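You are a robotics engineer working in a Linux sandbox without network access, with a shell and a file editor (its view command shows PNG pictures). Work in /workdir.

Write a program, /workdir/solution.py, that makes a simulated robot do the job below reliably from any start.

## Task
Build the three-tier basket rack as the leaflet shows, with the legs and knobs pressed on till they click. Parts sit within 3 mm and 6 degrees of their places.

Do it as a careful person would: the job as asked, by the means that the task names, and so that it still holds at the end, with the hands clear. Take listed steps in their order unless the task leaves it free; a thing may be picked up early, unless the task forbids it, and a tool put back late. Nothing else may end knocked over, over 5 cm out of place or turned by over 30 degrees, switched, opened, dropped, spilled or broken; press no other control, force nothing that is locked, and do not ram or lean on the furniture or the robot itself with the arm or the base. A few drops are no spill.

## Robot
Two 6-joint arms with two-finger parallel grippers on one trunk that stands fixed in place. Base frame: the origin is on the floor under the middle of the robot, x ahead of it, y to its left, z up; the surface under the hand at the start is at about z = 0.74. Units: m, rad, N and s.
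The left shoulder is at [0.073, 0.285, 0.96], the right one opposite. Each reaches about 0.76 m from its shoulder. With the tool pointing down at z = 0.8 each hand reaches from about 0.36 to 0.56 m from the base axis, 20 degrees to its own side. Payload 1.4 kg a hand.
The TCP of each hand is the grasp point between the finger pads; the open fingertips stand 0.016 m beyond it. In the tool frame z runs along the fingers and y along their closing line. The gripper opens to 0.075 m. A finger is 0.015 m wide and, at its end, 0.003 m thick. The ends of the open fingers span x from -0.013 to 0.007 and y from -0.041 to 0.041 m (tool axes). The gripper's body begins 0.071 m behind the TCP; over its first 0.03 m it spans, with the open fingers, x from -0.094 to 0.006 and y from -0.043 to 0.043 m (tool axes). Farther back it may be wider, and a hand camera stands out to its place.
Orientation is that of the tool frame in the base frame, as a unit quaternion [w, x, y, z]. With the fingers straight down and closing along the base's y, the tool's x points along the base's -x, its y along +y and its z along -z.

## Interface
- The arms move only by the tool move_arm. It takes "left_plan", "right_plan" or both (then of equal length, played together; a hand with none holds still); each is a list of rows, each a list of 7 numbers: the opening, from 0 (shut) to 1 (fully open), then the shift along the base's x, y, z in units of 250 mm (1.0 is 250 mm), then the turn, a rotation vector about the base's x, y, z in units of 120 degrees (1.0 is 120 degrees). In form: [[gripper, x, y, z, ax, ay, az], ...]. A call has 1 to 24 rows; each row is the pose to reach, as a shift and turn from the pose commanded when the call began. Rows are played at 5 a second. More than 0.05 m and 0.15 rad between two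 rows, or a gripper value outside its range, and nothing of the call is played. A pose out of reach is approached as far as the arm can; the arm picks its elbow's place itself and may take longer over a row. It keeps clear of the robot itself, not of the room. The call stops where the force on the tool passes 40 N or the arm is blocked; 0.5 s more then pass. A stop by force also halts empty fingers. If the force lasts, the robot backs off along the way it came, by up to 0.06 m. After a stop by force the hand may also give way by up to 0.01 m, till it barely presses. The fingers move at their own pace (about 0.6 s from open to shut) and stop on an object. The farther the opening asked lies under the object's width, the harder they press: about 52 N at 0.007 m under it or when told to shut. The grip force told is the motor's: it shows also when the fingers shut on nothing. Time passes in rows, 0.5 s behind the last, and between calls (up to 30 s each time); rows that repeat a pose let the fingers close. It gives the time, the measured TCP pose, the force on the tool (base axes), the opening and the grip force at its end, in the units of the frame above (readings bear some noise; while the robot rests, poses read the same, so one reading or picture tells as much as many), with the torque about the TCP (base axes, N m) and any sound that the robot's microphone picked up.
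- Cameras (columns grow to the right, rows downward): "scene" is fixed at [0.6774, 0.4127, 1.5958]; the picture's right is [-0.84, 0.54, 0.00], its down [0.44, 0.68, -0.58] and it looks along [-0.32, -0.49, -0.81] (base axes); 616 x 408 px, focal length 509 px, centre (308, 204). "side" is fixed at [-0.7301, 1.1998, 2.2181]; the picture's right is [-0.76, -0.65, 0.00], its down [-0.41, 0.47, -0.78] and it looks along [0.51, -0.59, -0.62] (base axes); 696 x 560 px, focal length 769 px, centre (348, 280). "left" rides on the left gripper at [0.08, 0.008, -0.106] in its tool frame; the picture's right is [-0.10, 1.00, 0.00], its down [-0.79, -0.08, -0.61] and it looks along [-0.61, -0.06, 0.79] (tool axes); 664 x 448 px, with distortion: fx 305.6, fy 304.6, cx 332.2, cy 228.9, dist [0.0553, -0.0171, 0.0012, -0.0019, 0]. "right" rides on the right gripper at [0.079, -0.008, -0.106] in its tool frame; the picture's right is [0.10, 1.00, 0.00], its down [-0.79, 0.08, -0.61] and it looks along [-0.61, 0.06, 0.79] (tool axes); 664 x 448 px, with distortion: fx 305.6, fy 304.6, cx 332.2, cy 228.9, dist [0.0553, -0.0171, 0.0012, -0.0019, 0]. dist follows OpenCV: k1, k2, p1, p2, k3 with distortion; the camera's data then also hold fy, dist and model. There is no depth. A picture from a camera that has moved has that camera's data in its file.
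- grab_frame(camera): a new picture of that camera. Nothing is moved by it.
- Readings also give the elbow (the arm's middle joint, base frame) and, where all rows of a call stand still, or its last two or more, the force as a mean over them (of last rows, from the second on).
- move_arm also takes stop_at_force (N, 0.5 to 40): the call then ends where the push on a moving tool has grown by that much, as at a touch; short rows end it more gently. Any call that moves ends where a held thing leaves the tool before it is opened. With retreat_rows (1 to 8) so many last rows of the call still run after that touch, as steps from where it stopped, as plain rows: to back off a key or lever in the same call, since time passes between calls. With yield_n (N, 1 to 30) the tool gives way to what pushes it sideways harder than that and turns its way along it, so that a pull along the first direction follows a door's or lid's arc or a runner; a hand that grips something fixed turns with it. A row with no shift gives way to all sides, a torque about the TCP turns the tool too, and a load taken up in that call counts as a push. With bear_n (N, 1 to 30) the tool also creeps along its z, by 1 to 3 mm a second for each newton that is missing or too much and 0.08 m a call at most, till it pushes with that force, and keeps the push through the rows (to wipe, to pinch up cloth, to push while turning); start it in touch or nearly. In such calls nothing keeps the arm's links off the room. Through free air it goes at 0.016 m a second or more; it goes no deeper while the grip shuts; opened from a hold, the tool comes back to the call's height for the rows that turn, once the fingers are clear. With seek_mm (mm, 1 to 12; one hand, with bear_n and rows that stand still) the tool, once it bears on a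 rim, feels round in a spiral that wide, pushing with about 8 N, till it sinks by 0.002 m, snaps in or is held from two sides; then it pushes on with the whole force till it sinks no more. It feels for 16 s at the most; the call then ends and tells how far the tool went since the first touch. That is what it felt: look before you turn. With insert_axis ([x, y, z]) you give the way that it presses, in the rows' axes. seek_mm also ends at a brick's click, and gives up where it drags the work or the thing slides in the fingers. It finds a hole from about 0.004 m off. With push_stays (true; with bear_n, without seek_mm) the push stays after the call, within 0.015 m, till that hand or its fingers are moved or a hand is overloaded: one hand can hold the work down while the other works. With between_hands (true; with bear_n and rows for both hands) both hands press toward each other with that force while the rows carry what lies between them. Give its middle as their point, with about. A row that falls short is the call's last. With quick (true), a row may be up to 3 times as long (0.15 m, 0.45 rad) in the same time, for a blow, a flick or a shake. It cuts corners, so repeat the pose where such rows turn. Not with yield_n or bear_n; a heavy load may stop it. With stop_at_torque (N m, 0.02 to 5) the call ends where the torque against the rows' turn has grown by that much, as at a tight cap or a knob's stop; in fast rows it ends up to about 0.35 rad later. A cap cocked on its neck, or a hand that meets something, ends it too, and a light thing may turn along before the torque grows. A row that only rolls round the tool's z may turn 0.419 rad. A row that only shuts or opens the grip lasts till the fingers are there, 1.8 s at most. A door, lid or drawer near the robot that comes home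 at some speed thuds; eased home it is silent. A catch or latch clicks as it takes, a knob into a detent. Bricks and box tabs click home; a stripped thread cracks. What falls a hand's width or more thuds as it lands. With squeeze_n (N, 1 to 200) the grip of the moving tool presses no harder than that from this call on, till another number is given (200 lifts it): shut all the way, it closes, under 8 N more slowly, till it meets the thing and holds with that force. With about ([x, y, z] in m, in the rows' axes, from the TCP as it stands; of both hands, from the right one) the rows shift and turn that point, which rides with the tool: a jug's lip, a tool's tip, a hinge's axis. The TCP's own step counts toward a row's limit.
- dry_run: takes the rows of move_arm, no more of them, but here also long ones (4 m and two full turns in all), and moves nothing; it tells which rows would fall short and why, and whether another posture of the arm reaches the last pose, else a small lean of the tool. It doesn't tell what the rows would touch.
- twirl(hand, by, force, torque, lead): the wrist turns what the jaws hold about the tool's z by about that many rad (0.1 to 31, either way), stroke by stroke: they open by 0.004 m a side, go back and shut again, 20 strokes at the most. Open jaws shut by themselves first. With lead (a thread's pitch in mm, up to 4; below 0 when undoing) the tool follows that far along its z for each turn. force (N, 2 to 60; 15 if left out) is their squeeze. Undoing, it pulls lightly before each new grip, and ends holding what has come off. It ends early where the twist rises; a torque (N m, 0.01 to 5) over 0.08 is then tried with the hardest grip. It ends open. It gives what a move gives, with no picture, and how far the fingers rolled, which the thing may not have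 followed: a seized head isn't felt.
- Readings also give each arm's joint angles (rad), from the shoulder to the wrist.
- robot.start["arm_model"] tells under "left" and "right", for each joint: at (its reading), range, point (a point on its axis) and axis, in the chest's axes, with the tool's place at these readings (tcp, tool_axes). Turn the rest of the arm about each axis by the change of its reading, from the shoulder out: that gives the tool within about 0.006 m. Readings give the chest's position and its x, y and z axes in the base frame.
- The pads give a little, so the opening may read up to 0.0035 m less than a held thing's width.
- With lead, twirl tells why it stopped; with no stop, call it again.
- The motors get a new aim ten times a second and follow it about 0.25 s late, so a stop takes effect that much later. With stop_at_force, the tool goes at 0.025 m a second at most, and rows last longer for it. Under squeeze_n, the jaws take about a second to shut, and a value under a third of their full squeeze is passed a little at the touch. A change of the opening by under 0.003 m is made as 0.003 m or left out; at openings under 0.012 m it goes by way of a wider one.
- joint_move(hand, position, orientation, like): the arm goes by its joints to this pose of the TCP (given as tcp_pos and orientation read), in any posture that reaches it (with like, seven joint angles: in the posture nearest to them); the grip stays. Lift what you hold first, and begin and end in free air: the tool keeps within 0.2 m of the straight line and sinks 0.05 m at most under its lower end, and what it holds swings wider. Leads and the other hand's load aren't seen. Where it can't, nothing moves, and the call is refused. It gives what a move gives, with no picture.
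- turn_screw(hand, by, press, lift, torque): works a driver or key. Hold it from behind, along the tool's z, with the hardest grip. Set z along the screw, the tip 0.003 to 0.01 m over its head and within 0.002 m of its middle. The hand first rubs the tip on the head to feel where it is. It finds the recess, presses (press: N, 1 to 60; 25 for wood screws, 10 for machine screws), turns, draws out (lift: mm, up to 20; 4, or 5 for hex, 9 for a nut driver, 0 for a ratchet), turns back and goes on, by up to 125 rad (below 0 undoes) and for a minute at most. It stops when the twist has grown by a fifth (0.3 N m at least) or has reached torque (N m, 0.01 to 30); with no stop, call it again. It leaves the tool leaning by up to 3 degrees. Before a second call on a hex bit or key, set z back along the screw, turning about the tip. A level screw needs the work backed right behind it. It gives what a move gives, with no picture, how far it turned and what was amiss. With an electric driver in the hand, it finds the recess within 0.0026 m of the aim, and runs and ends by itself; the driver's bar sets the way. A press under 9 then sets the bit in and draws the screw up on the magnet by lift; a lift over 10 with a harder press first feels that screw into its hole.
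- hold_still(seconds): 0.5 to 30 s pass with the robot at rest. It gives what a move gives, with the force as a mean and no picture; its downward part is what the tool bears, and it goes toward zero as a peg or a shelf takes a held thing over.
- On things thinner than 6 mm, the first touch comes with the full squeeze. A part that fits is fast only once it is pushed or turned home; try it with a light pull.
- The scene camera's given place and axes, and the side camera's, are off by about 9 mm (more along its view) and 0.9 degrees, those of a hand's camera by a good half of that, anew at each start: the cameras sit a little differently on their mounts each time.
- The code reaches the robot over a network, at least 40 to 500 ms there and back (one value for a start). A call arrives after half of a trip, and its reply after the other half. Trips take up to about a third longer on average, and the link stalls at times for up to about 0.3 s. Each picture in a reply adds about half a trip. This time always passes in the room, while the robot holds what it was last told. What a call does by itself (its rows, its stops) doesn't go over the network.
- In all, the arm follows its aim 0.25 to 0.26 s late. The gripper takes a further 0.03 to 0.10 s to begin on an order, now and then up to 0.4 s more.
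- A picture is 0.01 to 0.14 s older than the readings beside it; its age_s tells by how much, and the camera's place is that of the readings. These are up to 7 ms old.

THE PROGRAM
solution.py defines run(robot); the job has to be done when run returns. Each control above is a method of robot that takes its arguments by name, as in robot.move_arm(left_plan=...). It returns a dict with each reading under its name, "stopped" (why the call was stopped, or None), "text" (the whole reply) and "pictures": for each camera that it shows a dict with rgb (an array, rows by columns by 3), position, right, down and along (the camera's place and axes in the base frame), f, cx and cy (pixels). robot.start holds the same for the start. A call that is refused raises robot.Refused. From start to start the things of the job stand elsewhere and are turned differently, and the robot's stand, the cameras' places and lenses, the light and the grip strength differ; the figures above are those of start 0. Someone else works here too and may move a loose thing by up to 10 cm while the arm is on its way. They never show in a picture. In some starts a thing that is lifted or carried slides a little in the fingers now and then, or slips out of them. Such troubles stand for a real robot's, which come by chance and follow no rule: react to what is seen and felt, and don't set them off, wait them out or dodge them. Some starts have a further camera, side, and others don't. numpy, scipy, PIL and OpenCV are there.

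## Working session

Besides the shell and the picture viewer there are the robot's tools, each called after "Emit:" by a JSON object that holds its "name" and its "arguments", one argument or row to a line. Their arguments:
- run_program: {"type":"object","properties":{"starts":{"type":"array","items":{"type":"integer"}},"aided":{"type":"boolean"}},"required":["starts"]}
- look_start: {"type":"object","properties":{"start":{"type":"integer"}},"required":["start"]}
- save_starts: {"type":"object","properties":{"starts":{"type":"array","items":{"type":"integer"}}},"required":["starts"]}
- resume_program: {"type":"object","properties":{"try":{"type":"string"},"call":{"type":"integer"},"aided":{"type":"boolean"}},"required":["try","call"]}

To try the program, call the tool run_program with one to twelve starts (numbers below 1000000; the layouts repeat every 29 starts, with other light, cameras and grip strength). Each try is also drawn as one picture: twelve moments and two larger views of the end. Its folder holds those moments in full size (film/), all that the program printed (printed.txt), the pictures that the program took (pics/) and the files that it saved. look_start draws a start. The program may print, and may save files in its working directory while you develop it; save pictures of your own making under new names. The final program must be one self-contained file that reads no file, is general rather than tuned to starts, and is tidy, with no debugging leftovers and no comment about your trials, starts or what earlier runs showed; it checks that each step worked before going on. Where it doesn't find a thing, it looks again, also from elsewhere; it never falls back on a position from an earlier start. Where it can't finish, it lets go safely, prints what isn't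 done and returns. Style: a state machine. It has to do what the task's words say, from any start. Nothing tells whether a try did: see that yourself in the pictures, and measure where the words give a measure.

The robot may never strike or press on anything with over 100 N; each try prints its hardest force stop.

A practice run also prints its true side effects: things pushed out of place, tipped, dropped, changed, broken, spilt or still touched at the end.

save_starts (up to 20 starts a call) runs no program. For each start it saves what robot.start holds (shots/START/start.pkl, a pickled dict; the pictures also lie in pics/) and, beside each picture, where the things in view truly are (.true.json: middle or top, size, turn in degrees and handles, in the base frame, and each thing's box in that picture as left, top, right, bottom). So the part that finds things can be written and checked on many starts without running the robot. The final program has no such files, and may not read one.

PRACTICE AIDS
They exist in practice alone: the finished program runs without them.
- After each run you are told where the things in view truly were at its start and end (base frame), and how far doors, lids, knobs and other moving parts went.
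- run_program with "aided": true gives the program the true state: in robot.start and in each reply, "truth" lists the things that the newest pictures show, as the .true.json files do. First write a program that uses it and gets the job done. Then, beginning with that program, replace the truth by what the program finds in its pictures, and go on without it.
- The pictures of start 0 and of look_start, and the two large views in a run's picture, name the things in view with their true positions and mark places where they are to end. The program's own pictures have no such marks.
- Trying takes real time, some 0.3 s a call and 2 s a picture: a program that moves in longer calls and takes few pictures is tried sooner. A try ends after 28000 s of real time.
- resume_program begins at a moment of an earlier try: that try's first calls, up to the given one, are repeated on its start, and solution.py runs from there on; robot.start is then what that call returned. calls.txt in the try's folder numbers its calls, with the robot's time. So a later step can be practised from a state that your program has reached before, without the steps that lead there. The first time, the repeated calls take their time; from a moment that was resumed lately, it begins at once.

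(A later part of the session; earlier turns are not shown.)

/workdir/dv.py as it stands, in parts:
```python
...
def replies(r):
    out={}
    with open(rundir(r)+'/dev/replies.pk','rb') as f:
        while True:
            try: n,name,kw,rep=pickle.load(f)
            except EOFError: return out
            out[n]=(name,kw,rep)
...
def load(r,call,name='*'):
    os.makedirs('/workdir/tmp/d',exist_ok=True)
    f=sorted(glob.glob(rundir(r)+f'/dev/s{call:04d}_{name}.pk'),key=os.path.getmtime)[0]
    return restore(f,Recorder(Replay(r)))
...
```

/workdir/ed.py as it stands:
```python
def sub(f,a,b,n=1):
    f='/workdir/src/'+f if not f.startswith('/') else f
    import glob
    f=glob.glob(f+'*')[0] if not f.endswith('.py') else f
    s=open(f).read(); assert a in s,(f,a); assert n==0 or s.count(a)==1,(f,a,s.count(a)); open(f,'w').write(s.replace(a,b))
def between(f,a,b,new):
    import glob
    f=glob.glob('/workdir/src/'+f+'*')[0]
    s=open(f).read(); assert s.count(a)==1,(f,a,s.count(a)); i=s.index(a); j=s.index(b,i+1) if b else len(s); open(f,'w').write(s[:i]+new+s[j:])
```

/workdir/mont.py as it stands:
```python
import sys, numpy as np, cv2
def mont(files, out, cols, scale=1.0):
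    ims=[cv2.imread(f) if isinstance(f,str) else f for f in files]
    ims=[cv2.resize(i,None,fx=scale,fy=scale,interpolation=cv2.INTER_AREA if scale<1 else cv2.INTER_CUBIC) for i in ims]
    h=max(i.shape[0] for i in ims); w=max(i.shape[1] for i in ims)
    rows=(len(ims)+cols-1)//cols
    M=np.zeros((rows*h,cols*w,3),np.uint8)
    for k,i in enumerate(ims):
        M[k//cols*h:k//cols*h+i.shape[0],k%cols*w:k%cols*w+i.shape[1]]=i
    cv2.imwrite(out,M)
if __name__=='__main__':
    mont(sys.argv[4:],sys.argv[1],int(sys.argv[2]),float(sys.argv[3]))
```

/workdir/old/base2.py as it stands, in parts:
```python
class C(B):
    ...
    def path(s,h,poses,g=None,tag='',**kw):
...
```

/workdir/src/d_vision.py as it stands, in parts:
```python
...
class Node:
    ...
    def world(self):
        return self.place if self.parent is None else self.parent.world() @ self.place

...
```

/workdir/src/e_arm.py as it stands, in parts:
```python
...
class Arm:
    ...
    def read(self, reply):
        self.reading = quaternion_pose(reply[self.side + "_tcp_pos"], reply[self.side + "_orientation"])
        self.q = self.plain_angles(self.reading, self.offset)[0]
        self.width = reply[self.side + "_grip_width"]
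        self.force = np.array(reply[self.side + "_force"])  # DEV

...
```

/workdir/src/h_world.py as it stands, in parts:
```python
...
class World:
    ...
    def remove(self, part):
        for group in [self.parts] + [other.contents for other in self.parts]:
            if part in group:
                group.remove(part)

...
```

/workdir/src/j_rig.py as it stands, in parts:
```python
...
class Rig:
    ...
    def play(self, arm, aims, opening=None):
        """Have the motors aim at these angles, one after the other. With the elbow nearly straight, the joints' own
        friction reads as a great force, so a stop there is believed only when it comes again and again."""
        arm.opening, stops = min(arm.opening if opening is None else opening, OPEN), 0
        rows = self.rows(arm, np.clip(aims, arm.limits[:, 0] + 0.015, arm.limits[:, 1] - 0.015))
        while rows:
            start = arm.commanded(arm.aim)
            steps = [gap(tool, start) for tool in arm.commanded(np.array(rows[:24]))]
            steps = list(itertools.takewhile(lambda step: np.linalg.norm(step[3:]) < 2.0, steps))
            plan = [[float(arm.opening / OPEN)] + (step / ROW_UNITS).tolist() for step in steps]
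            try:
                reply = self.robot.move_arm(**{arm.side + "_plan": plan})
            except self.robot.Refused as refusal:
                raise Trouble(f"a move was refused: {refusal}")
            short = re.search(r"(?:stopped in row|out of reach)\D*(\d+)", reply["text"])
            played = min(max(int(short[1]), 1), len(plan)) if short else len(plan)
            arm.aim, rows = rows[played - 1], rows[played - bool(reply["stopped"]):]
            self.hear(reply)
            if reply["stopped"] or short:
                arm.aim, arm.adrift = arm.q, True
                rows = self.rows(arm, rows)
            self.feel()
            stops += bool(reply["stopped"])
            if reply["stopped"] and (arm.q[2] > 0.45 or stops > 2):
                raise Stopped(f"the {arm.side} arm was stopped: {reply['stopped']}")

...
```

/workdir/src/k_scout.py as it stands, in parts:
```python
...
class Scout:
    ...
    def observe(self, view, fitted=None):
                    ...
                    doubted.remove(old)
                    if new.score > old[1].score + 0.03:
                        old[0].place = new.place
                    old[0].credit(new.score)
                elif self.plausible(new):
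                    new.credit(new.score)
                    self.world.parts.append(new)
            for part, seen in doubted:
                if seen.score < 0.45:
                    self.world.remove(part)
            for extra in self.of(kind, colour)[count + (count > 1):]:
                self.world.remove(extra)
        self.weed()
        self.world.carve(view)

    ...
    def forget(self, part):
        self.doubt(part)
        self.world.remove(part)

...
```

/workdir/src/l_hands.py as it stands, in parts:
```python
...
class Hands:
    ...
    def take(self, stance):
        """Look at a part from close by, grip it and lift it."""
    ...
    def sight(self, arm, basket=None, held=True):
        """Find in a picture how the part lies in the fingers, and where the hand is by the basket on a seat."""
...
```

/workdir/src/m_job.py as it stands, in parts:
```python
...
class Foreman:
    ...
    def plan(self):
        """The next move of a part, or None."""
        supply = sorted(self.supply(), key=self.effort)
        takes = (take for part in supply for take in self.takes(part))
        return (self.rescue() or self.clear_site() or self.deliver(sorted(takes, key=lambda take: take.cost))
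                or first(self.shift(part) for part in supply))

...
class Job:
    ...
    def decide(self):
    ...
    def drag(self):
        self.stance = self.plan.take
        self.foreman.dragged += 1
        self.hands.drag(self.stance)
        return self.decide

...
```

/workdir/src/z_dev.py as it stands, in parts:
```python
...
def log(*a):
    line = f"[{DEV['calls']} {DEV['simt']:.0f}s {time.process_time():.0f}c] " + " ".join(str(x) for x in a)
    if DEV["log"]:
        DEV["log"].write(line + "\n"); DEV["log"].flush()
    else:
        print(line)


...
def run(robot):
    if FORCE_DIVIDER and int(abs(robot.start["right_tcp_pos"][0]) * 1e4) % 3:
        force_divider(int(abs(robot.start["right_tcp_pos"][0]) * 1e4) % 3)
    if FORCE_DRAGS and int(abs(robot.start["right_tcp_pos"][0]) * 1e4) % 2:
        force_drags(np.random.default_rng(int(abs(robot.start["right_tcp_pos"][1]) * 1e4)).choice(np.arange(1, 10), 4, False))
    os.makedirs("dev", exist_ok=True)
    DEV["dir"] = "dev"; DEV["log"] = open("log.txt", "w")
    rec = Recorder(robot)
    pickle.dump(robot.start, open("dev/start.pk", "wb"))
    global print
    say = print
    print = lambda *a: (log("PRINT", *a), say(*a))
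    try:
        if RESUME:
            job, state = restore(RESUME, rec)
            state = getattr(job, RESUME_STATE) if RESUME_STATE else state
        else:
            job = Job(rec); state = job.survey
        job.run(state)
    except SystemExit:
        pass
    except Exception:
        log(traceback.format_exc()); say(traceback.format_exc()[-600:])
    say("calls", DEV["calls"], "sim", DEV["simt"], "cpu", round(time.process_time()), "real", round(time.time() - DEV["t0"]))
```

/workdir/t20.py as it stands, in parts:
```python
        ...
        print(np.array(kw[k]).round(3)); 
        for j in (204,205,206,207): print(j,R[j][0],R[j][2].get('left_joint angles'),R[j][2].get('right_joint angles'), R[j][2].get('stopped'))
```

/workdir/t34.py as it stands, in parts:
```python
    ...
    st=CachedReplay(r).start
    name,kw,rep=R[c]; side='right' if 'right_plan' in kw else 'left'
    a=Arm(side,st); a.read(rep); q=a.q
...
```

```bash
cd /workdir && awk -F'[[ ]' '$2>=533 && $2<=590' runs/034_start178/log.txt | grep -v "held cup\|STATE" | cut -c1-175; cat > tmp/q.py <<'EOF'
exec(open('dv.py').read())
R=replies('034_start178')
for c in range(540,575):
    n,kw,rep=R[c]
    if n=='move_arm' and 'right_plan' in kw:
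        print(c,len(kw['right_plan']),np.array(kw['right_plan'][-1][1:4])*250, np.array(rep['right_tcp_pos'])*1e3, rep['right_force'], rep['stopped'], rep['right_joint angles'])
EOF
python3 tmp/q.py; cat src/e_arm.py
```

```text
[533 1130s 130c] PLAN blue cup r c0.7 at[ 380. -264.  767.] tilt36 ->  SEAT r c1.4 at[450.  61. 970.] tilt36 grasp [  3. -17.  27.] [-0.59  0.   -0.81]
[537 1139s 131c] focus cup shown 0.96 score 0.96 edges 0.93 [-0.44  2.36  0.    0.   -0.    0.31] [ 0.   -0.   -0.93 -0.13  0.05  0.  ]
[537 1139s 131c] restance [-0.51  2.3   0.   -0.   -0.    0.31]
[538 1142s 131c] at grasp [-0.18 -0.39  1.52 -0.07 -0.25  0.06]
[539 1144s 131c] closed 2.1 3.0
[542 1153s 131c]   sag [-0.58  8.99 -3.18 12.78 -4.43  4.27] miss [-1.14 -0.5  -3.34]
[543 1153s 132c]   rack shown 0.18 score 0.71 edges 0.57 [array([ 4.8 ,  2.12,  0.  , -0.  , -0.  , -2.75]), array([-1.2 , -0.53, -3.66,  0.29,  0.29, -0.06]), array([-0.06,  
[544 1156s 132c]   sag [ 1.77 -0.35  9.15 -5.85 -3.19 -0.46] miss [-0.35  1.84 -0.61]
[545 1156s 132c]   rack shown 0.15 score 0.81 edges 0.84 [array([-4.85,  3.35, -0.  , -0.  , -0.  , -0.96]), array([-0.04, -0.01,  0.52,  0.01,  0.02, -0.02]), array([-0.  ,  
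[545 1156s 132c] aligned [ 1.25 -3.52 -1.51  0.39  0.15  0.81]
[546 1160s 132c]   sag [ -0.21 -34.61  60.21 -38.04   1.11  -5.98] miss [ 0.85 -0.84  4.62]
[547 1160s 132c]   rack shown 0.17 score 0.86 edges 0.90 [array([-1.18, -2.23, -0.  ,  0.  , -0.  , -0.5 ]), array([-0.06, -0.03,  0.46, -0.13,  0.02, -0.03]), array([-0.  ,  
[547 1160s 133c] aligned [-0.77 -1.05  2.74  0.16 -0.76  0.74]
[548 1163s 133c]   sag [ 1.45 -2.7  27.85 -4.35 -1.06 -1.76] miss [ -3.44  -2.75 -12.58]
[549 1163s 133c]   rack shown 0.15 score 0.89 edges 0.86 [array([ 0.73, -0.36,  0.  ,  0.  ,  0.  ,  0.1 ]), array([-0.18,  0.09, -1.9 ,  0.08, -0.15, -0.02]), array([ 0.01,  
[549 1163s 133c] aligned [ -6.32  -5.49 -15.83  -1.62   1.3    0.02]
[551 1166s 133c]   rack shown 0.19 score 0.31 edges 0.31 [array([0., 0., 0., 0., 0., 0.]), array([0., 0., 0., 0., 0., 0.]), array([0., 0., 0., 0., 0., 0.])]
[552 1169s 133c] PRINT the red basket isn't where it was
[555 1175s 134c] refound 0 0.7572142888761012 [-10.62  -9.62   0.    -0.24   0.22  -0.07]
[555 1175s 134c] PLAN blue cup r c0.0 at[ 288. -345. 1066.] tilt8 ->  SEAT r c1.4 at[447.  56. 974.] tilt36 grasp [  2. -17.  29.] [-0.59  0.   -0.81]
[557 1182s 134c]   sag [  1.16  -5.73  12.24 -29.63  -2.78   1.26] miss [2.55 3.86 0.2 ]
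[558 1182s 135c]   rack shown 0.17 score 0.77 edges 0.72 [array([ 5.2 ,  6.95,  0.  , -0.  ,  0.  , -0.47]), array([-0.02, -0.03, -0.13,  0.  , -0.11, -0.03]), array([-0.  ,  
[559 1186s 135c]   sag [  0.75 -22.01   6.5  -12.84   6.25   1.86] miss [ 0.98 -0.55  9.38]
[560 1186s 135c]   rack shown 0.18 score 0.68 edges 0.65 [array([11.58, -9.7 , -0.  ,  0.  , -0.  , -3.54]), array([-0.04,  0.02,  0.26, -0.03,  0.01,  0.01]), array([ 0.  ,  
[560 1186s 135c] aligned [-16.71   8.36   8.31   0.35  -0.82   2.42]
[561 1190s 135c]   sag [  1.78 -15.06  24.96  -7.97  -4.2   -0.04] miss [-2.55 -0.24 -4.36]
[562 1190s 135c]   rack shown 0.15 score 0.82 edges 0.79 [array([-12.83,   1.54,  -0.  ,  -0.  ,   0.  ,   0.34]), array([-0.02, -0.  ,  0.26,  0.08, -0.1 , -0.01]), array([-0
[562 1190s 136c] aligned [ 6.76 -6.4  -6.35 -0.15  0.72 -0.3 ]
[563 1193s 136c]   sag [ -2.38 -13.98  57.47 -20.18  -0.97  -0.48] miss [ -0.53  -3.48 -13.28]
[564 1193s 136c]   rack shown 0.12 score 0.85 edges 0.88 [array([-1.17,  0.97, -0.  , -0.  ,  0.  , -0.15]), array([ 0.29, -0.24,  0.26, -0.05, -0.11,  0.03]), array([-0.02, -
[564 1193s 136c] aligned [ -0.4   -5.76 -12.19  -1.29   1.38   0.13]
[566 1196s 136c]   rack shown 0.16 score 0.80 edges 0.77 [array([-1.31, -1.66,  0.  , -0.  ,  0.  , -0.26]), array([ 0.15,  0.01, -0.9 ,  0.12, -0.07,  0.05]), array([ 0.  , -
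[567 1200s 136c]   sag [-0.05 -7.8  -6.05 -0.41  8.46 -3.59] miss [ 0.22 -1.76  1.71]
[568 1200s 136c]   rack shown 0.17 score 0.81 edges 0.80 [array([-0.32, -0.61, -0.  , -0.  , -0.  , -0.61]), array([0.08, 0.15, 0.4 , 0.13, 0.07, 0.02]), array([ 0.02, -0.01, 
[568 1200s 136c] aligned [-0.76 -1.66  2.31 -0.72 -0.33  0.1 ]
[569 1203s 136c]   sag [  1.22  17.82 -13.48   7.42   5.02  -0.51] miss [ 0.29  1.31 -7.18]
[570 1203s 137c]   rack shown 0.16 score 0.86 edges 0.84 [array([-0.5 , -0.23,  0.  ,  0.  , -0.  ,  0.28]), array([ 0.12,  0.06, -0.01, -0.01,  0.01,  0.01]), array([ 0.01, -
[570 1203s 137c] aligned [ 0.09  1.14 -6.71 -0.54  0.68 -0.11]
[571 1206s 137c]   sag [ 0.85 -7.7  -7.89  2.39  0.94 -1.  ] miss [-0.68  0.41  8.35]
[572 1206s 137c]   rack shown 0.18 score 0.76 edges 0.66 [array([-1.34, -1.03, -0.  , -0.  , -0.  ,  0.5 ]), array([0.34, 0.26, 1.92, 0.06, 0.  , 0.02]), array([ 0.03, -0.04, 
[572 1206s 137c] aligned [ 2.23  2.05  9.82  1.12 -0.61 -0.15]
[574 1209s 137c]   rack shown 0.18 score 0.80 edges 0.76 [array([ 6.37,  0.12,  0.  , -0.  ,  0.  ,  0.88]), array([ 0.09, -0.  , -0.57,  0.08, -0.04,  0.02]), array([ 0.  , -
[575 1212s 138c]   sag [ -0.31   3.33 -11.1   11.49   2.16  -4.16] miss [-0.54 -1.35 -1.35]
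[576 1212s 138c]   rack shown 0.16 score 0.78 edges 0.73 [array([-0.78, -0.56, -0.  , -0.  ,  0.  , -0.39]), array([ 0.19,  0.14,  1.23,  0.02, -0.13,  0.03]), array([ 0.02, -
[576 1212s 138c] aligned [-1.77 -2.42 -0.42 -0.44  0.3   0.14]
[577 1215s 138c]   sag [ 1.11 14.95 -4.8  10.67  4.94 -0.41] miss [-0.51 -0.34 -8.47]
[578 1215s 138c]   rack shown 0.16 score 0.75 edges 0.66 [array([-2.84, -1.24, -0.  , -0.  , -0.  ,  0.46]), array([ 0.71,  0.31,  2.17, -0.06, -0.06,  0.05]), array([ 0.04, -
[578 1215s 138c] aligned [ 0.67  0.42 -4.55 -0.79  0.61 -0.31]
[579 1219s 138c]   sag [ 0.35 19.82 -9.33 14.75 -2.15 -0.06] miss [-0.87  0.29 -5.95]
[580 1219s 139c]   rack shown 0.17 score 0.84 edges 0.75 [array([-0.61, -1.24,  0.  ,  0.  , -0.  ,  0.46]), array([ 0.15,  0.31, -1.61,  0.04,  0.06,  0.  ]), array([ 0.04, -
[580 1219s 139c] aligned [ 0.03  1.39 -8.82 -0.79  1.36  0.11]
[582 1222s 139c]   rack shown 0.17 score 0.70 edges 0.57 [array([-1.1 ,  1.12, -0.  , -0.  ,  0.  ,  1.88]), array([ 0.28, -0.28,  2.03, -0.07, -0.14, -0.02]), array([-0.03, -
[583 1226s 139c]   sag [-2.15 -2.33  5.54  4.77 -3.6  -1.67] miss [-0.26 -1.35  4.37]
[584 1226s 139c]   rack shown 0.17 score 0.78 edges 0.76 [array([-0.82, -4.43,  0.  ,  0.  , -0.  , -2.11]), array([ 0.08, -0.  , -0.09, -0.02,  0.1 ,  0.02]), array([ 0.  , -
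[584 1226s 140c] aligned [-3.95  3.49  3.45  0.03  0.09  1.9 ]
[585 1229s 140c]   sag [ -0.4   -1.48 -10.62   8.03  -2.09  -1.74] miss [0.41 0.93 6.82]
[586 1229s 140c]   rack shown 0.17 score 0.74 edges 0.63 [array([ 0.08,  0.45, -0.  , -0.  , -0.  ,  0.68]), array([-0.02, -0.11,  0.29,  0.09,  0.04, -0.02]), array([-0.01,  
[586 1229s 140c] aligned [ 1.04  0.98  6.67  0.98 -0.48 -0.23]
[587 1232s 140c]   sag [ -0.91   1.93 -16.71  12.69  -3.01   0.18] miss [0.3  0.46 3.2 ]
[588 1232s 140c]   rack shown 0.17 score 0.78 edges 0.72 [array([-0.68, -0.12, -0.  , -0.  , -0.  , -0.37]), array([0.17, 0.03, 0.29, 0.15, 0.01, 0.02]), array([ 0.01, -0.02, 
[588 1232s 140c] aligned [ 0.55  0.48  3.32  0.35 -0.39 -0.12]
[589 1235s 140c] down 0.0 [-0.67 -1.92 -0.01  0.68 -0.49 -0.02] [4.1 6.5 3.8]
[590 1238s 140c] nudged [-1.74 -2.59 -0.63  0.42 -0.11  0.13] [0.6 1.3 0.3]
540 5 [ 2.91 -0.41 26.28] [ 381.5 -255.7  799.7] [0.1, 1.7, -3.9] None [0.024, 0.182, 0.0, 2.578, -0.257, 1.26, -0.353]
541 24 [ 57.09 341.81 203.68] [ 446.7   89.1 1021.9] [-3.7, -5.4, -1.6] None [0.864, 0.942, 0.0, 0.34, 1.323, 2.009, 0.813]
542 8 [ 2.95 -0.63 11.75] [ 445.4   84.7 1015.3] [2.6, 3.0, 0.7] None [0.857, 0.923, 0.0, 0.396, 1.311, 1.997, 0.806]
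544 11 [ 11.84  -3.82 -10.64] [ 458.    83.2 1007.4] [0.9, 1.0, -0.1] None [0.843, 0.935, 0.0, 0.414, 1.272, 2.016, 0.826]
546 10 [-3.76  1.91 -1.33] [ 455.4   83.5 1011.1] [-2.3, -2.8, -2.7] None [0.852, 0.927, 0.0, 0.419, 1.276, 2.035, 0.843]
548 12 [-0.9  -2.43 -7.5 ] [452.   80.3 994. ] [-5.7, -6.5, -4.9] None [0.852, 0.97, 0.0, 0.386, 1.325, 2.032, 0.86]
550 11 [-11.23 -12.58  14.54] [ 448.    79.5 1016.2] [4.0, 4.3, -0.5] None [0.852, 0.937, 0.0, 0.363, 1.347, 2.018, 0.867]
552 10 [1.46 5.64 6.5 ] [ 446.5   80.3 1022.6] [-5.6, -6.8, -4.3] None [0.852, 0.922, 0.0, 0.368, 1.344, 2.009, 0.874]
553 4 [-9.54 -9.   27.17] [ 440.9   73.7 1041.9] [0.8, 1.2, -1.4] None [0.85, 0.874, 0.0, 0.379, 1.363, 2.007, 0.874]
554 16 [-144.03 -405.57   24.29] [ 294.4 -341.9 1074.1] [3.8, 0.0, 2.7] None [-0.173, -0.072, 0.0, 1.496, 1.522, 1.578, 0.003]
556 24 [150.35 415.91 -60.63] [ 439.5   75.4 1002.6] [5.5, 7.0, 1.4] None [0.862, 0.929, 0.0, 0.421, 1.356, 2.033, 0.874]
557 4 [1.98 0.36 8.26] [ 445.7   80.8 1022.7] [-0.7, -2.0, -1.7] None [0.86, 0.923, 0.0, 0.367, 1.344, 2.033, 0.874]
559 11 [  9.4    4.33 -11.23] [ 453.6   80.8 1020.7] [-0.5, 0.3, 1.0] None [0.848, 0.923, 0.0, 0.384, 1.311, 2.03, 0.869]
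561 12 [ 15.34 -12.18  -6.25] [ 465.7   68.4 1004.2] [-7.8, -8.8, -5.5] None [0.813, 0.948, 0.0, 0.394, 1.311, 2.019, 0.878]
563 11 [-9.51  5.38  2.38] [457.5  71.  997.1] [-2.7, -3.5, -3.2] None [0.831, 0.951, 0.0, 0.408, 1.325, 2.032, 0.89]
565 11 [ -9.57 -12.44   7.39] [ 456.9   71.2 1013.1] [0.6, 0.6, -2.0] None [0.831, 0.939, 0.0, 0.374, 1.342, 2.03, 0.888]
567 10 [ 3.35 13.06 -6.12] [ 453.3   73.3 1013.4] [-5.7, -6.6, -2.5] None [0.843, 0.932, 0.0, 0.387, 1.339, 2.046, 0.897]
569 10 [1.95 1.34 2.78] [ 454.6   75.9 1004.3] [-6.4, -6.8, -5.6] None [0.841, 0.958, 0.0, 0.372, 1.34, 2.033, 0.902]
571 12 [-0.41 -1.    3.48] [ 453.4   74.7 1019.7] [-3.4, -5.1, -1.9] None [0.841, 0.904, 0.0, 0.419, 1.314, 2.032, 0.901]
573 8 [-1.79 -1.54  8.88] [ 452.1   73.1 1015.3] [3.2, 5.3, 2.1] None [0.84, 0.93, 0.0, 0.379, 1.349, 2.032, 0.902]


# ---------------------------------------------------------------- the arms

OPEN = 0.075
# What parts the true tool from the motors' readings: six joint offsets, the sag of two wrist joints, the shift and
# lean of the arm's foot, and the shift of the TCP. These are the values expected before anything has been seen.
FAULT_MEAN = np.array([0, 6, 0, 0, 0, 0, 10, 4.5, 0, 0, 0, 0, -14, 0, 0, 0]) * 1e-3
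FAULT_SPREAD = np.array([5, 7, 5, 40, 22, 30, 3, 2, 8, 4, 3, 4, 5, 1, 0.5, 1]) * 1e-3
JOINT_PLAY = np.array([2.2, 0.8, 0.8, 1.2, 1.0, 0.8]) * 1e-3
STIFFNESS = np.array([80.0, 80.0, 80.0, 10.0, 10.0, 10.0])
FRICTION = np.array([4, 14, 9, 11, 7, 6]) * 1e-3
STRAIGHTEST = 0.11
SAG = np.array([0, 4, -3, 5.5, 0, 0]) * 1e-3


def hand_balls():
    """Balls (x, y, z, radius, side) that fill the gripper; those with a side ride on that finger."""
    balls = []
    for z, step in ((13.2, 3.5), (9, 4.5), (4, 6), (-2, 7), (-10, 8), (-20, 10), (-32, 13), (-46, 17), (-60, 22)):
        back, front, inner, outer = (np.interp(z, FINGER[:, 0], FINGER[:, k]) for k in range(1, 5))
        radius = max((outer - inner) / 2, 1.6) + max(0.0, -z - 15) * 0.06
        for x in np.linspace(back + radius * 0.7, front - radius * 0.7, round((front - back - radius) / step) + 1):
            balls += [(x, side * (inner + radius), z, radius, side) for side in (-1, 1)]
    balls += [(x, y, -84, 23, 0) for x in (-80, -56, -32, -8) for y in (-29, 0, 29)]
    balls += [(-44, 0, z, 42, 0) for z in (-110, -140, -175)]
    balls += [(-80, 0, -112, 25, 0), (82, 0, -110, 28, 0)]
    balls += [(50, 0, -116, 16, 0), (28, 0, -118, 16, 0), (6, 0, -120, 16, 0)]
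    return np.array(balls) * [MM, MM, MM, MM, 1]


HAND = hand_balls()
LINK_RADII = np.array([52, 52, 52, 48, 48, 48, 50, 60, 54, 54]) * MM
NO_LOAD = np.zeros((0, 3))


def gripper_balls(tools, opening):
    """Centres of the gripper's balls for an array of tool poses."""
    centres = HAND[:, :3] + np.multiply.outer(np.multiply.outer(opening, HAND[:, 4]) / 2, EY)
    return centres @ np.swapaxes(tools[..., :3, :3], -1, -2) + tools[..., None, :3, 3]


class Arm:
    """One arm. Its angles are azimuth, three pitches, swing and roll: R = Rz Ry Ry Ry Rx Rz."""

    def __init__(self, side, start):
        self.side = side
        model, real = start["arm_model"][side], [0, 1, 3, 4, 5, 6]
        chest = np.array(start["chest position"])
        point, axis = np.array(model["point"])[real] + chest, unit(np.array(model["axis"], float)[real])
        tool = pose(np.array(model["tcp"]) + chest, Rotation.from_matrix(np.array(model["tool_axes"]).T).as_matrix())
        hub = point[5] + axis[5] * ((point[4] - point[5]) @ axis[5])
        self.foot = np.append(point[0, :2], point[1, 2])
        self.lengths = np.linalg.norm(np.diff([self.foot, point[1], point[2], point[3], hub], axis=0), axis=1)
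        self.offset = tool[:3, :3].T @ (tool[:3, 3] - hub)
        self.faults = FAULT_MEAN.copy()
        at = self.plain_angles(tool, self.offset)[0]
        signs = np.sign((self.jacobian(at)[3:].T * axis).sum(1))
        spans = np.array(model["range"])[real] - np.array(model["at"])[real][:, None]
        self.limits = np.sort(at[:, None] + signs[:, None] * spans, axis=1)
        self.limits[2, 0] = STRAIGHTEST
        self.read(start)
        self.aim = self.q.copy()
        self.opening = self.width
        self.trim, self.sag = np.eye(4), SAG
        self.adrift = False
        self.node = Node(self.tool(self.q))
        self.pinch = Node(np.eye(4), self.node)
        self.mount = self.held = self.grasp = self.other = None
        out = np.sign(self.foot[1])
        self.parking = self.solve(pose((0.29, out * 0.34, 1.07), turns(out * 0.17, 2) @ turns(2.95, 1)))[0]

    def read(self, reply):
        self.reading = quaternion_pose(reply[self.side + "_tcp_pos"], reply[self.side + "_orientation"])
        self.q = self.plain_angles(self.reading, self.offset)[0]
        self.width = reply[self.side + "_grip_width"]
        self.force = np.array(reply[self.side + "_force"])  # DEV

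    def plain_frames(self, q, offset):
        """Shoulder, elbow, wrist and hub points, the wrist's axes and the tool's pose, for an array of angles."""
        out = np.stack([np.cos(q[..., 0]), np.sin(q[..., 0]), np.zeros_like(q[..., 0])], -1)
        points = [self.foot + self.lengths[0] * out]
        pitches = np.cumsum(q[..., 1:4], -1)
        for k in range(3):
            pitch = pitches[..., k, None]
            points.append(points[-1] + self.lengths[k + 1] * (np.sin(pitch) * out + np.cos(pitch) * EZ))
        wrist = turns(q[..., 0], 2) @ turns(pitches[..., 2], 1)
        axes = wrist @ turns(q[..., 4], 0) @ turns(q[..., 5], 2)
        return points, wrist, poses(points[-1] + axes @ offset, axes)

    def plain_angles(self, tools, offset, straightest=0.0):
        """Angles for an array of tool poses, and how far the elbow could still stretch."""
        hub = tools[..., :3, 3] - tools[..., :3, :3] @ offset - self.foot
        azimuth = np.arctan2(hub[..., 1], hub[..., 0])
        m = turns(-azimuth, 2) @ tools[..., :3, :3]
        pitch = np.arctan2(m[..., 0, 2], m[..., 2, 2]) % (2 * math.pi)
        near, upper, fore, link = self.lengths
        x = np.hypot(hub[..., 0], hub[..., 1]) - near - link * np.sin(pitch)
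        z = hub[..., 2] - link * np.cos(pitch)
        cos = (x * x + z * z - upper ** 2 - fore ** 2) / (2 * upper * fore)
        elbow = np.arccos(np.clip(cos, -1, math.cos(straightest)))
        shoulder = np.arctan2(x, z) - np.arctan2(fore * np.sin(elbow), upper + fore * np.cos(elbow))
        return np.stack([azimuth, shoulder, elbow, pitch - shoulder - elbow, -np.arcsin(np.clip(m[..., 1, 2], -1, 1)),
                         np.arctan2(m[..., 1, 0], m[..., 1, 1])], -1), upper + fore - np.hypot(x, z)

    def commanded(self, q):
        return self.plain_frames(q, self.offset)[2]

    def bend(self, q):
        """How far the links stand from what the motors read."""
        pitch = q[..., 1:4].sum(-1)
        bend = np.zeros(q.shape) + self.faults[:6]
        bend[..., 3] += self.faults[6] * np.sin(pitch)
        bend[..., 4] += self.faults[7] * np.sin(q[..., 4]) * np.cos(pitch)
        return bend

    def stand(self):
        lean = rot(np.append(self.faults[11:13], 0))
        return pose(self.foot + self.faults[8:11] - lean @ self.foot, lean)

    def tool(self, q):
        """Where the tool truly is at these motor angles."""
        return self.stand() @ self.plain_frames(q + self.bend(q), self.offset + self.faults[13:])[2]

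    def solve(self, tools):
        """Motor angles for an array of true tool poses, and their least distance from a limit."""
        q, stretch = self.plain_angles(inv(self.stand()) @ tools, self.offset + self.faults[13:], STRAIGHTEST + 0.03)
        q = q - self.bend(q)
        return q, np.minimum(np.minimum(self.slack(q), stretch * 25), 1.3 - np.abs(q[..., 4]))

    def jacobian(self, q, point=None):
        points, wrist, tool = self.plain_frames(q, self.offset)
        axes = np.stack([np.zeros_like(points[0]) + EZ] + [wrist[..., 1]] * 3 + [wrist[..., 0], tool[..., :3, 2]], -2)
        origins = np.stack([np.zeros_like(points[0]) + self.foot] + points + points[-1:], -2)
        levers = (tool[..., :3, 3] if point is None else point)[..., None, :] - origins
        return np.swapaxes(np.concatenate([cross(axes, levers), axes], -1), -1, -2)

    def pushing(self, q, point, force):
        """How far beyond these angles the motors must aim for the arm to push with a force at a point."""
        return force @ self.jacobian(q, point)[..., :3, :] / STIFFNESS

    def friction(self, q):
        """How far beyond a joint its motor must aim before it moves; the shoulder's grows with the reach."""
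        reach = np.linalg.norm((self.plain_frames(q, self.offset)[0][3] - self.foot)[:2])
        return FRICTION + [0, 0.03 * (reach - 0.33), 0, 0, 0, 0]

    def slack(self, q):
        return np.minimum(q - self.limits[:, 0], self.limits[:, 1] - q).min(-1)

    def balls(self, q, opening, load=NO_LOAD):
        """Centres and radii of the balls that fill the arm and its load (in tool axes) for an array of angles."""
        (shoulder, elbow, wrist, hub), axes, tool = self.plain_frames(q + self.bend(q), self.offset + self.faults[13:])
        links = [hub - 0.05 * axes[..., 0], wrist - 0.025 * axes[..., 0]]
        links += [wrist + (elbow - wrist) * f for f in (0, 0.2, 0.4, 0.6, 0.8, 1)]
        links += [elbow + (shoulder - elbow) * f for f in (0.25, 0.5)]
        carried = load @ np.swapaxes(tool[..., :3, :3], -1, -2) + tool[..., None, :3, 3]
        centres = np.concatenate([gripper_balls(tool, opening), np.stack(links, -2), carried], -2)
        return apply(self.stand(), centres), np.concatenate([HAND[:, 3], LINK_RADII, np.zeros(len(load))])

    def load(self):
        return apply(self.pinch.place @ self.held.place, self.held.kind.skin) if self.held else NO_LOAD

    def update(self):
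        self.node.place = self.trim @ self.tool(self.q)

    def angles(self, tool):
        """Motor angles for a tool pose near the place that the camera last looked at."""
        return self.solve(inv(self.trim) @ tool)[0]

    def fingers(self):
        return [Body(FINGERS[side], "black", pose(side * self.width / 2 * EY), self.node) for side in (-1, 1)]

    def gripper(self):
        return self.fingers() + [Body(PALM, "black", np.eye(4), self.node)]


def reach_to(points, arms):
    """How far, seen from above, each point lies from the nearest of these arms' feet."""
    return np.min([np.linalg.norm(points[..., :2] - arm.foot[:2], axis=-1) for arm in arms], 0)


def calibrate(arms, sightings):
    """Fit the arms' faults to sightings (arm, angles, thing, its pose in the tool's axes, covariance there) of things
    that stand still on the bench. Returns the things' poses."""
    things = list(dict.fromkeys(s[2] for s in sightings))
    size = len(FAULT_MEAN)
    x = np.concatenate([arm.faults for arm in arms] + [np.zeros(3 * len(things))])
    roots = []
    for arm, q, thing, seen, covariance in sightings:
        world = arm.tool(q) @ seen
        k = size * len(arms) + 3 * things.index(thing)
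        x[k:k + 3] = world[0, 3], world[1, 3], yaw_of(world)
        turn = np.kron(np.eye(2), arm.tool(q)[:3, :3])
        play = arm.jacobian(q, world[:3, 3]) * JOINT_PLAY
        floor = np.diag([0.3 * MM] * 3 + [0.1 * DEG] * 3) ** 2
        roots.append(np.linalg.inv(np.linalg.cholesky(3 * turn @ covariance @ turn.T + play @ play.T + floor)))

    def errors(x):
        for k, arm in enumerate(arms):
            arm.faults = x[size * k:size * (k + 1)]
        flats = x[size * len(arms):].reshape(-1, 3)
        places = {thing: flat_pose(f[0], f[1], TABLE, f[2]) for thing, f in zip(things, flats)}
        misses = [gap(arm.tool(q) @ seen, places[thing]) for arm, q, thing, seen, _ in sightings]
        for miss in misses:
            miss[5] = wrap(miss[5], math.pi)
        misses = [root @ miss for root, miss in zip(roots, misses)]
        return np.concatenate(misses + [(arm.faults - FAULT_MEAN) / FAULT_SPREAD for arm in arms]), places

    slopes = None
    for k, scale in enumerate((1e3, 30, 15, 8, 5, 4, 4)):
        e = errors(x)[0]
        if k in (0, 2):
            slopes = np.array([(errors(x + 1e-6 * d)[0] - e) / 1e-6 for d in np.eye(len(x))]).T
        weights = np.ones(len(e))
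        n = 6 * len(sightings)
        weights[:n] = np.repeat(1 / (1 + (e[:n].reshape(-1, 6) ** 2).sum(1) / scale ** 2), 6)
        x = x - np.linalg.solve(slopes.T @ (slopes * weights[:, None]), slopes.T @ (weights * e))
    return errors(x)[1]
```

```bash
cd /workdir && sed -n 1,215p src/i_plan.py
```

```text
# ---------------------------------------------------------------- planning

STANDOFF = 0.045
CAMERA = np.array([0.08, 0, -0.106])
RANDOM = np.random.default_rng(1)


class Stance:
    """An arm with a grasp on a part: the part's pose, the arm's angles, how much this is disliked, the part or seat
    that it is at, angles that it passes on its way in and out, and points that what it moves will pass."""

    def __init__(self, arm, grasp, place, q, cost, sweep=()):
        self.arm, self.grasp, self.place, self.q, self.cost = arm, grasp, place, q, cost
        self.tool = place @ grasp.tool
        self.at, self.sweep, self.swept = None, np.array([q, *sweep]), NO_LOAD

    def balls(self):
        centres, radii = self.arm.balls(self.sweep, self.grasp.opening)
        return np.vstack([*centres, self.swept]), np.append(np.tile(radii, len(centres)), np.zeros(len(self.swept)))

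    def clearance(self, shape, place):
        centres, radii = self.balls()
        return (shape.distance(apply(inv(place), centres)) - radii).min()


class Stroke(Stance):
    """The shut fingers come down on the far side of a part and rake it nearer. The tool goes through four poses."""

    def __init__(self, arm, part, tools, sweep, cost):
        super().__init__(arm, Grasp(inv(part.world()) @ tools[1], 0, 0), part.world(), sweep[1], cost, sweep)
        self.tools = tools
        self.swept = apply(pose(tools[2, :3, 3] - tools[1, :3, 3] + 5 * MM * EZ) @ part.world(), part.kind.skin)


class Drag(Stance):
    """The fingers pinch a wall of the rack's top basket and slide the whole rack over the bench."""

    def __init__(self, take, shift, end, cost):
        super().__init__(take.arm, take.grasp, take.place, take.q, take.cost + cost, [*take.sweep, end])
        self.at, self.shift = take.at, shift
        rim = apply(take.at.chain()[-1].world(), BASKET.skin * [1.04, 1.06, 0]) + 0.01 * EZ
        self.swept = np.vstack([rim + share * shift for share in np.linspace(0.25, 1, 7)])


class Plan:
    """How a part gets to a goal: taken up, perhaps given to the other hand and received there, and put in place.
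    A plan with no put is a stroke or a drag."""

    def __init__(self, take, put=None, give=None, receive=None):
        self.take, self.put, self.give, self.receive = take, put, give, receive
        self.cost = take.cost + (put.cost if put else 0) + (1.5 + give.cost + receive.cost if give else 0)


def backed(tools, distance):
    return tools @ pose(-distance * EZ)


def raised(tools, height):
    return pose(height * EZ) @ tools


def strain(q, slack):
    """How much a posture is disliked."""
    return 0.04 / np.maximum(slack, 0.02) + 0.15 * q[..., 4] ** 2 + 0.04 * q[..., 5] ** 2


class Planner:
    """Finds stances, hand-overs and routes at which the arms are clear of the world and of each other."""

    def __init__(self, world):
        self.world = world
        self.pairs = {}

    def stances(self, arm, grasps, places, rise, skip, mating=False, press=0.0):
        """For each grasp that the arm can take on a part, and raise it with, the best stance. The places are poses of
        the part that look alike. When mating, the camera must see under the part; press is a force to be exerted."""
        tools = places[None] @ np.array([grasp.tool for grasp in grasps])[:, None]
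        which, spin = np.nonzero(tools[..., 2, 2] < -0.45)
        tools = tools[which, spin]
        q, slack = arm.solve(tools)
        ok = slack > 0.1
        which, spin, tools, q, slack = (a[ok] for a in (which, spin, tools, q, slack))
        up, up_slack = arm.solve(raised(tools, rise))
        back, back_slack = arm.solve(backed(tools, STANDOFF))
        slack = np.minimum(slack, np.minimum(up_slack, back_slack) + 0.06)
        if press:
            slack = np.minimum(slack, arm.slack(q + arm.pushing(q, places[0, :3, 3], -press * EZ)) + 0.1)
        cost = strain(q, slack) + 1.5 * (1 + tools[:, 2, 2]) + np.array([grasp.cost for grasp in grasps])[which]
        if mating:
            sight = unit(tools[:, :3, :3] @ CAMERA + 0.04 * EZ)
            cost += [8, 4, 6] @ np.maximum([sight[:, 2] - 0.8, 0.4 - slack, 0.55 - q[:, 2]], 0)
        order = [k for k in np.argsort(cost) if slack[k] > 0.1]
        queues, best = {}, {}
        for k in order:
            queues.setdefault(which[k], []).append(k)
        parked = arm.other.balls(arm.other.parking, OPEN)
        apart, shut = np.array([(grasp.opening, grasp.width) for grasp in grasps]).T
        for rank in (0, 1, 3, 6, 10):
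            chosen = np.array([queue[rank] for j, queue in queues.items() if len(queue) > rank
                               and (j not in best or cost[queue[rank]] + 0.15 < best[j].cost)], int)
            room = np.full(len(chosen), 0.02)
            for angles, openings, spare in ((q, apart, 0), ((2 * q + back) / 3, apart, MM), (back, apart, 6 * MM),
                                            (up, apart, MM), (q, shut, -MM)):
                ok = room > 1.5 * MM
                if ok.any():
                    balls = arm.balls(angles[chosen[ok]], openings[which[chosen[ok]]])
                    room[ok] = np.minimum(room[ok], self.world.room(*balls, skip, parked, 0.02 + spare) - spare)
            for k, clear in zip(chosen, room):
                total = cost[k] + 1.2 * MM / max(clear, MM) - 0.03
                if clear > 1.5 * MM and total < (best[which[k]].cost if which[k] in best else np.inf):
                    best[which[k]] = Stance(arm, grasps[which[k]], places[spin[k]], q[k], total, (back[k], up[k]))
        return sorted(best.values(), key=lambda stance: stance.cost)

    def strokes(self, arm, part, skip):
        """The strokes with which an arm can rake a part toward its foot. A leg that points at the arm, with its far end
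        about out of reach, may be pushed round by its near end."""
        middle = part.middle() * [1, 1, 0]
        outward = (middle - arm.foot) * [1, 1, 0]
        found, along = self.strokes_from(arm, part, middle, unit(outward), skip), part.world()[:3, 2]
        if part.kind is LEG and abs(along @ unit(outward)) > 0.85 and np.linalg.norm(outward) > 0.685:
            along = along * np.sign(along @ outward)
            for side in (-1, 1):
                for stroke in self.strokes_from(arm, part, middle - 0.018 * along, side * cross(EZ, along), skip):
                    stroke.cost += 1.5 + 0.3 * (side * middle[1] < 0)
                    found.append(stroke)
        return found

    def strokes_from(self, arm, part, point, outward, skip):
        """The strokes that come from a direction and cross a part at a point. Fingers that lie flat can only roll a
        round part, and must stop before their tips have passed its top."""
        top = apply(part.world(), part.shape.corners)[:, 2].max()
        line = np.arange(-part.shape.radius, part.shape.radius, MM)
        depths = part.shape.distance(apply(inv(part.world()), point + (top - 3 * MM) * EZ + line[:, None] * outward))
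        ridge = line[depths < max(depths.min(), 0) + MM]
        hollows = [at for at in ridge[0] + [0.012, 0.025, 0.05]
                   if at < ridge[-1] and np.interp(at, line, depths) > 5 * MM]
        beyond, tilt, roll, pull, dip = (grid.ravel() for grid in np.meshgrid(
            hollows + list(ridge[-1] + np.array([2, 5, 9, 13, 18]) * MM), np.arange(20, 67, 3) * DEG,
            np.array([-100, -90, -70, -35, 0, 35, 70, 90, 100]) * DEG, [0.06, 0.035, 0.016], [0.025, 0.008]))
        azimuth = math.atan2(*(point - arm.foot)[1::-1])
        axes = turns(azimuth, 2) @ turns(math.pi - tilt, 1) @ turns(roll, 2)
        bottoms = gripper_balls(poses(np.zeros(3), axes), 0.0)[..., 2] - HAND[:, 3]
        low = np.maximum(top - dip, TABLE + 4 * MM)
        points = point + beyond[:, None] * outward - 14 * MM * axes[..., 2] * [1, 1, 0]
        points[:, 2] = low - bottoms[:, HAND[:, 2] > 0].min(1)
        lift, back = (top + 0.015 - low)[:, None] * EZ, pull[:, None] * outward
        tools = poses(np.stack([points + lift, points, points - back, points - back + lift], 1), axes[:, None])
        q, slack = arm.solve(tools)
        knuckles = points[:, 2] + bottoms[:, HAND[:, 2] < -0.025].min(1)
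        ok = (slack.min(1) > 0.04) & (knuckles > np.maximum(low - 6 * MM, TABLE + 7 * MM))
        if ridge[-1] - ridge[0] < 0.025:
            ok &= (tilt < 52 * DEG) | (pull < 2 * (beyond - ridge.mean()) - 6 * MM)
        ok &= (tilt > 52 * DEG) | (pull > 0.03) & (dip > 0.02)
        cost = (4.5 + 1.5 * tilt + 20 * np.minimum(beyond.max() - beyond, 0.03) - 25 * pull - 20 * dip
                + 0.3 * strain(q[:, 1], slack.min(1)))
        order = [k for k in np.argsort(cost) if ok[k]]
        parked, found = arm.other.balls(arm.other.parking, OPEN), []
        rack = ([body for body in self.world.parts if body.built] + self.world.ghosts)[:1]
        for k in order[:20] + order[20::len(order) // 30 + 1]:
            stroke = Stroke(arm, part, tools[k], q[k], cost[k])
            if (all(body.shape.distance(apply(inv(body.world()), stroke.swept)).min() > 0.025 for body in rack)
                    and self.world.room(*stroke.balls(), skip, parked) > 2 * MM):
                found.append(stroke)
        return found

    def drags(self, takes, shift, cost, skip):
        """The drags by this shift that start with one of these takes of the rack's top basket."""
        drags, skip = [], skip + [part for part in self.world.parts if part.built]
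        for take in takes[:12]:
            q, slack = take.arm.solve(pose(shift) @ np.array([take.tool, backed(take.tool, STANDOFF)]))
            drag = Drag(take, shift, q[0], cost + strain(q, slack).max())
            if slack.min() > 0.1 and self.world.room(*drag.balls(), skip) > 2 * MM:
                drags.append(drag)
        return sorted(drags, key=lambda drag: drag.cost)

    def connect(self, kind, takes, puts, skip, passing=True):
        """The best plan from any of the takes to any of the puts."""
        direct = [Plan(take, put) for take in takes for put in puts if take.grasp is put.grasp and take.arm is put.arm]
        best = min(direct, key=lambda plan: plan.cost, default=None)
        for arm in self.world.arms if passing else ():
            gives = [take for take in takes if take.arm is arm][:45]
            receives = [put for put in puts if put.arm is not arm][:30]
            if gives and receives:
                best = self.hand_over(kind, gives, receives, skip, best)
        return best

    def meetings(self, kind, first, second):
        """The poses, in the first hand's axes, at which a second hand can take a part from it, and their tightness."""
        if (first, second) not in self.pairs:
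            tools = inv(first.tool) @ kind.spins[::3 if kind.fold > 2 else 1] @ second.tool
            room = np.full(len(tools), FAR)
            moments = (0, first.opening, 0), (0, first.width, 0.015), (0.015, first.opening, 0)
            for giver_back, opening, taker_back in moments:
                ok = room > 3 * MM
                if ok.any():
                    giver = gripper_balls(pose(-giver_back * EZ), opening)
                    taker = gripper_balls(backed(tools[ok], taker_back), second.opening)
                    gaps = ball_room(taker.reshape(-1, 3), giver, HAND[:, 3]).reshape(ok.sum(), -1) - HAND[:, 3]
                    room[ok] = np.minimum(room[ok], gaps.min(1))
            self.pairs[first, second] = [(tool, 4 * MM / clear) for tool, clear in zip(tools, room) if clear > 3 * MM]
        return self.pairs[first, second]

    def offers(self, arm, skip):
        """Tool poses at which an arm may hold something out to the other one, with their angles and costs."""
        n = 2500
        points = RANDOM.uniform([0.27, -0.2, 0.83], [0.46, 0.2, 1.08], (n, 3))
        azimuth = np.arctan2(points[:, 1] - arm.foot[1], points[:, 0] - arm.foot[0])
        tilt, swing, roll = RANDOM.uniform([-10, -50, -105], [85, 50, 105], (n, 3)).T * DEG
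        tools = poses(points, turns(azimuth, 2) @ turns(math.pi - tilt, 1) @ turns(swing, 0) @ turns(roll, 2))
        q, slack = arm.solve(tools)
        slack = np.minimum(slack, arm.solve(backed(tools, STANDOFF))[1] + 0.06)
        cost = strain(q, slack) + 4 * (points[:, 2] - 0.83) + 8 * np.maximum(0.33 - points[:, 0], 0)
        for body in self.world.standing():
```

```bash
cd /workdir && cat > tmp/elb.py <<'EOF'
exec(open('dv.py').read())
rows=[]
for d in sorted(glob.glob('runs/03[2-4]_start*')):
    r=os.path.basename(d); R={}
    with open(d+'/dev/replies.pk','rb') as f:
        while True:
            try: n,name,kw,rep=pickle.load(f)
            except EOFError: break
            if name=='move_arm':
                s=list(kw)[0][:-5]; R[n]=(s,rep[s+'_joint angles'],rep[s+'_tcp_pos'])
    kind=None
    for l in open(d+'/log.txt'):
        m=re.match(r'\[(\d+) .*?\] (.*)',l)
        if not m: continue
        c,t=int(m[1]),m[2]
        if t.startswith('PLAN'): kind=t.split()[2]; seat='SEAT' in t
        if t.strip().startswith('sag') and c in R:
            v=[float(x) for x in re.findall(r'-?\d+\.?\d*',t)]
            rows.append((r,c,kind,seat,R[c][1][3],R[c][1][1],v[6:9]))
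pickle.dump(rows,open('tmp/elb.pk','wb'))
for kinds in (('leg','knob','cup','divider'),('basket',)):
  print(kinds)
  for lo,hi in ((0,.3),(.3,.4),(.4,.5),(.5,.6),(.6,.7),(.7,.85),(.85,1.0),(1.0,1.3),(1.3,3)):
    a=np.array([np.linalg.norm(x[6]) for x in rows if x[2] in kinds and x[3] and lo<=x[4]<hi])
    if len(a): print(lo,hi,len(a),'med %.1f p90 %.1f max %.1f'%(np.median(a),np.percentile(a,90),a.max()), sorted({(x[0][-3:],x[2]) for x in rows if x[2] in kinds and x[3] and lo<=x[4]<hi})[:12] if hi<.55 else '')
EOF
python3 tmp/elb.py
```

```text
('leg', 'knob', 'cup', 'divider')
0.3 0.4 9 med 5.1 p90 10.2 max 13.3 [('146', 'cup'), ('178', 'cup')]
0.4 0.5 5 med 8.4 p90 11.6 max 13.7 [('178', 'cup')]
0.5 0.6 2 med 5.5 p90 5.9 max 6.0 
0.6 0.7 12 med 1.9 p90 3.2 max 6.9 
0.7 0.85 55 med 2.1 p90 4.7 max 8.3 
0.85 1.0 158 med 1.9 p90 4.1 max 8.1 
1.0 1.3 668 med 1.7 p90 3.3 max 30.3 
1.3 3 988 med 1.7 p90 3.3 max 8.4 
('basket',)
0.6 0.7 1 med 5.9 p90 5.9 max 5.9 
0.7 0.85 3 med 3.4 p90 6.8 max 7.7 
0.85 1.0 20 med 4.6 p90 8.4 max 11.5 
1.0 1.3 87 med 2.0 p90 6.1 max 8.3 
1.3 3 158 med 1.8 p90 6.1 max 8.6 
```

```bash
cd /workdir && cat > tmp/e.py <<'EOF'
from ed import *
sub('i_','''            cost += [8, 4, 6] @ np.maximum([sight[:, 2] - 0.8, 0.4 - slack, 0.55 - q[:, 2]], 0)
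''','''            cost += [8, 4, 12] @ np.maximum([sight[:, 2] - 0.8, 0.4 - slack, 0.65 - np.minimum(q, up)[:, 2]], 0)
''')
sub('k_','''                if seen.score < 0.45:
                    self.world.remove(part)
''','''                if seen.score < 0.45:
                    self.forget(part)
''')
sub('m_','''        self.stance = self.plan.take
        self.hands.take(self.stance)
''','''        self.stance, self.looks = self.plan.take, max(self.looks, 2)
        self.hands.take(self.stance)
''')
EOF
PYTHONPATH=. python3 tmp/e.py; cat > tmp/q.py <<'EOF'
exec(open('dv.py').read())
job,st=load('034_start178',533,'decide'); job.foreman.costs={}
print(job.decide())
EOF
python3 tmp/q.py; (CAP=250 timeout 560 python3 sim.py '[0,1,2,3,4,5,6,7,8,9]' > tmp/s1.txt 2>&1 & CAP=250 timeout 560 python3 sim.py '[10,11,12,13,14,15,16,17,18]' > tmp/s2.txt 2>&1; wait); cat tmp/s1.txt tmp/s2.txt
```

```text
[533 0s 2c] aside cup 3.062727511472992
[533 0s 2c] PLAN blue cup r c0.2 at[ 389. -273.  768.] tilt0 ->  spot r c0.2 at[ 461. -322.  768.] tilt0 grasp [ 0. -4. 28.] [ 0.  0. -1.]
<bound method Job.take of <__main__.Job object at 0x7f3e24429a90>>
0 0 site [0.42 0.  ] aside 5 rake 0 pass 2 maxput 1.4 cpu 43  []
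1 0 site [ 0.45 -0.06] aside 5 rake 1 pass 3 maxput 1.4 cpu 38  []
2 0 site [ 0.47 -0.03] aside 2 rake 0 pass 4 maxput 1.5 cpu 36  []
3 0 site [ 0.44 -0.08] aside 5 rake 0 pass 5 maxput 3.2 cpu 42  []
4 0 site [ 0.47 -0.08] aside 4 rake 0 pass 4 maxput 1.3 cpu 37  []
5 0 site [0.43 0.02] aside 8 rake 1 pass 3 maxput 2.6 cpu 39  ['there is no room to grip the cup that way']
6 0 site [ 0.43 -0.08] aside 6 rake 0 pass 2 maxput 1.3 cpu 42  []
7 0 site [ 0.47 -0.07] aside 5 rake 0 pass 3 maxput 1.4 cpu 42  []
8 0 site [ 0.46 -0.02] aside 6 rake 7 pass 4 maxput 1.7 cpu 60  ['there is no room to grip the leg that way']
9 0 site [ 0.44 -0.06] aside 8 rake 0 pass 4 maxput 1.2 cpu 37  []
10 0 site [ 0.45 -0.03] aside 5 rake 0 pass 5 maxput 3.1 cpu 43  []
11 0 site [0.43 0.  ] aside 7 rake 2 pass 5 maxput 2.7 cpu 42  []
12 0 site [ 0.47 -0.12] aside 5 rake 0 pass 3 maxput 1.4 cpu 47  []
13 0 site [ 0.47 -0.07] aside 7 rake 1 pass 1 maxput 1.4 cpu 52  ['there is no room to grip the leg that way']
14 0 site [ 0.43 -0.03] aside 6 rake 1 pass 6 maxput 2.0 cpu 38  ['there is no room to grip the leg that way']
15 0 site [ 0.46 -0.06] aside 7 rake 0 pass 2 maxput 2.4 cpu 55  ['there is no room to grip the leg that way']
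16 0 site [ 0.46 -0.06] aside 5 rake 0 pass 3 maxput 1.2 cpu 42  ['there is no room to grip the basket that way']
17 0 site [ 0.47 -0.03] aside 6 rake 1 pass 3 maxput 1.2 cpu 30  []
18 0 site [ 0.46 -0.02] aside 7 rake 4 pass 3 maxput 1.6 cpu 62  []
```

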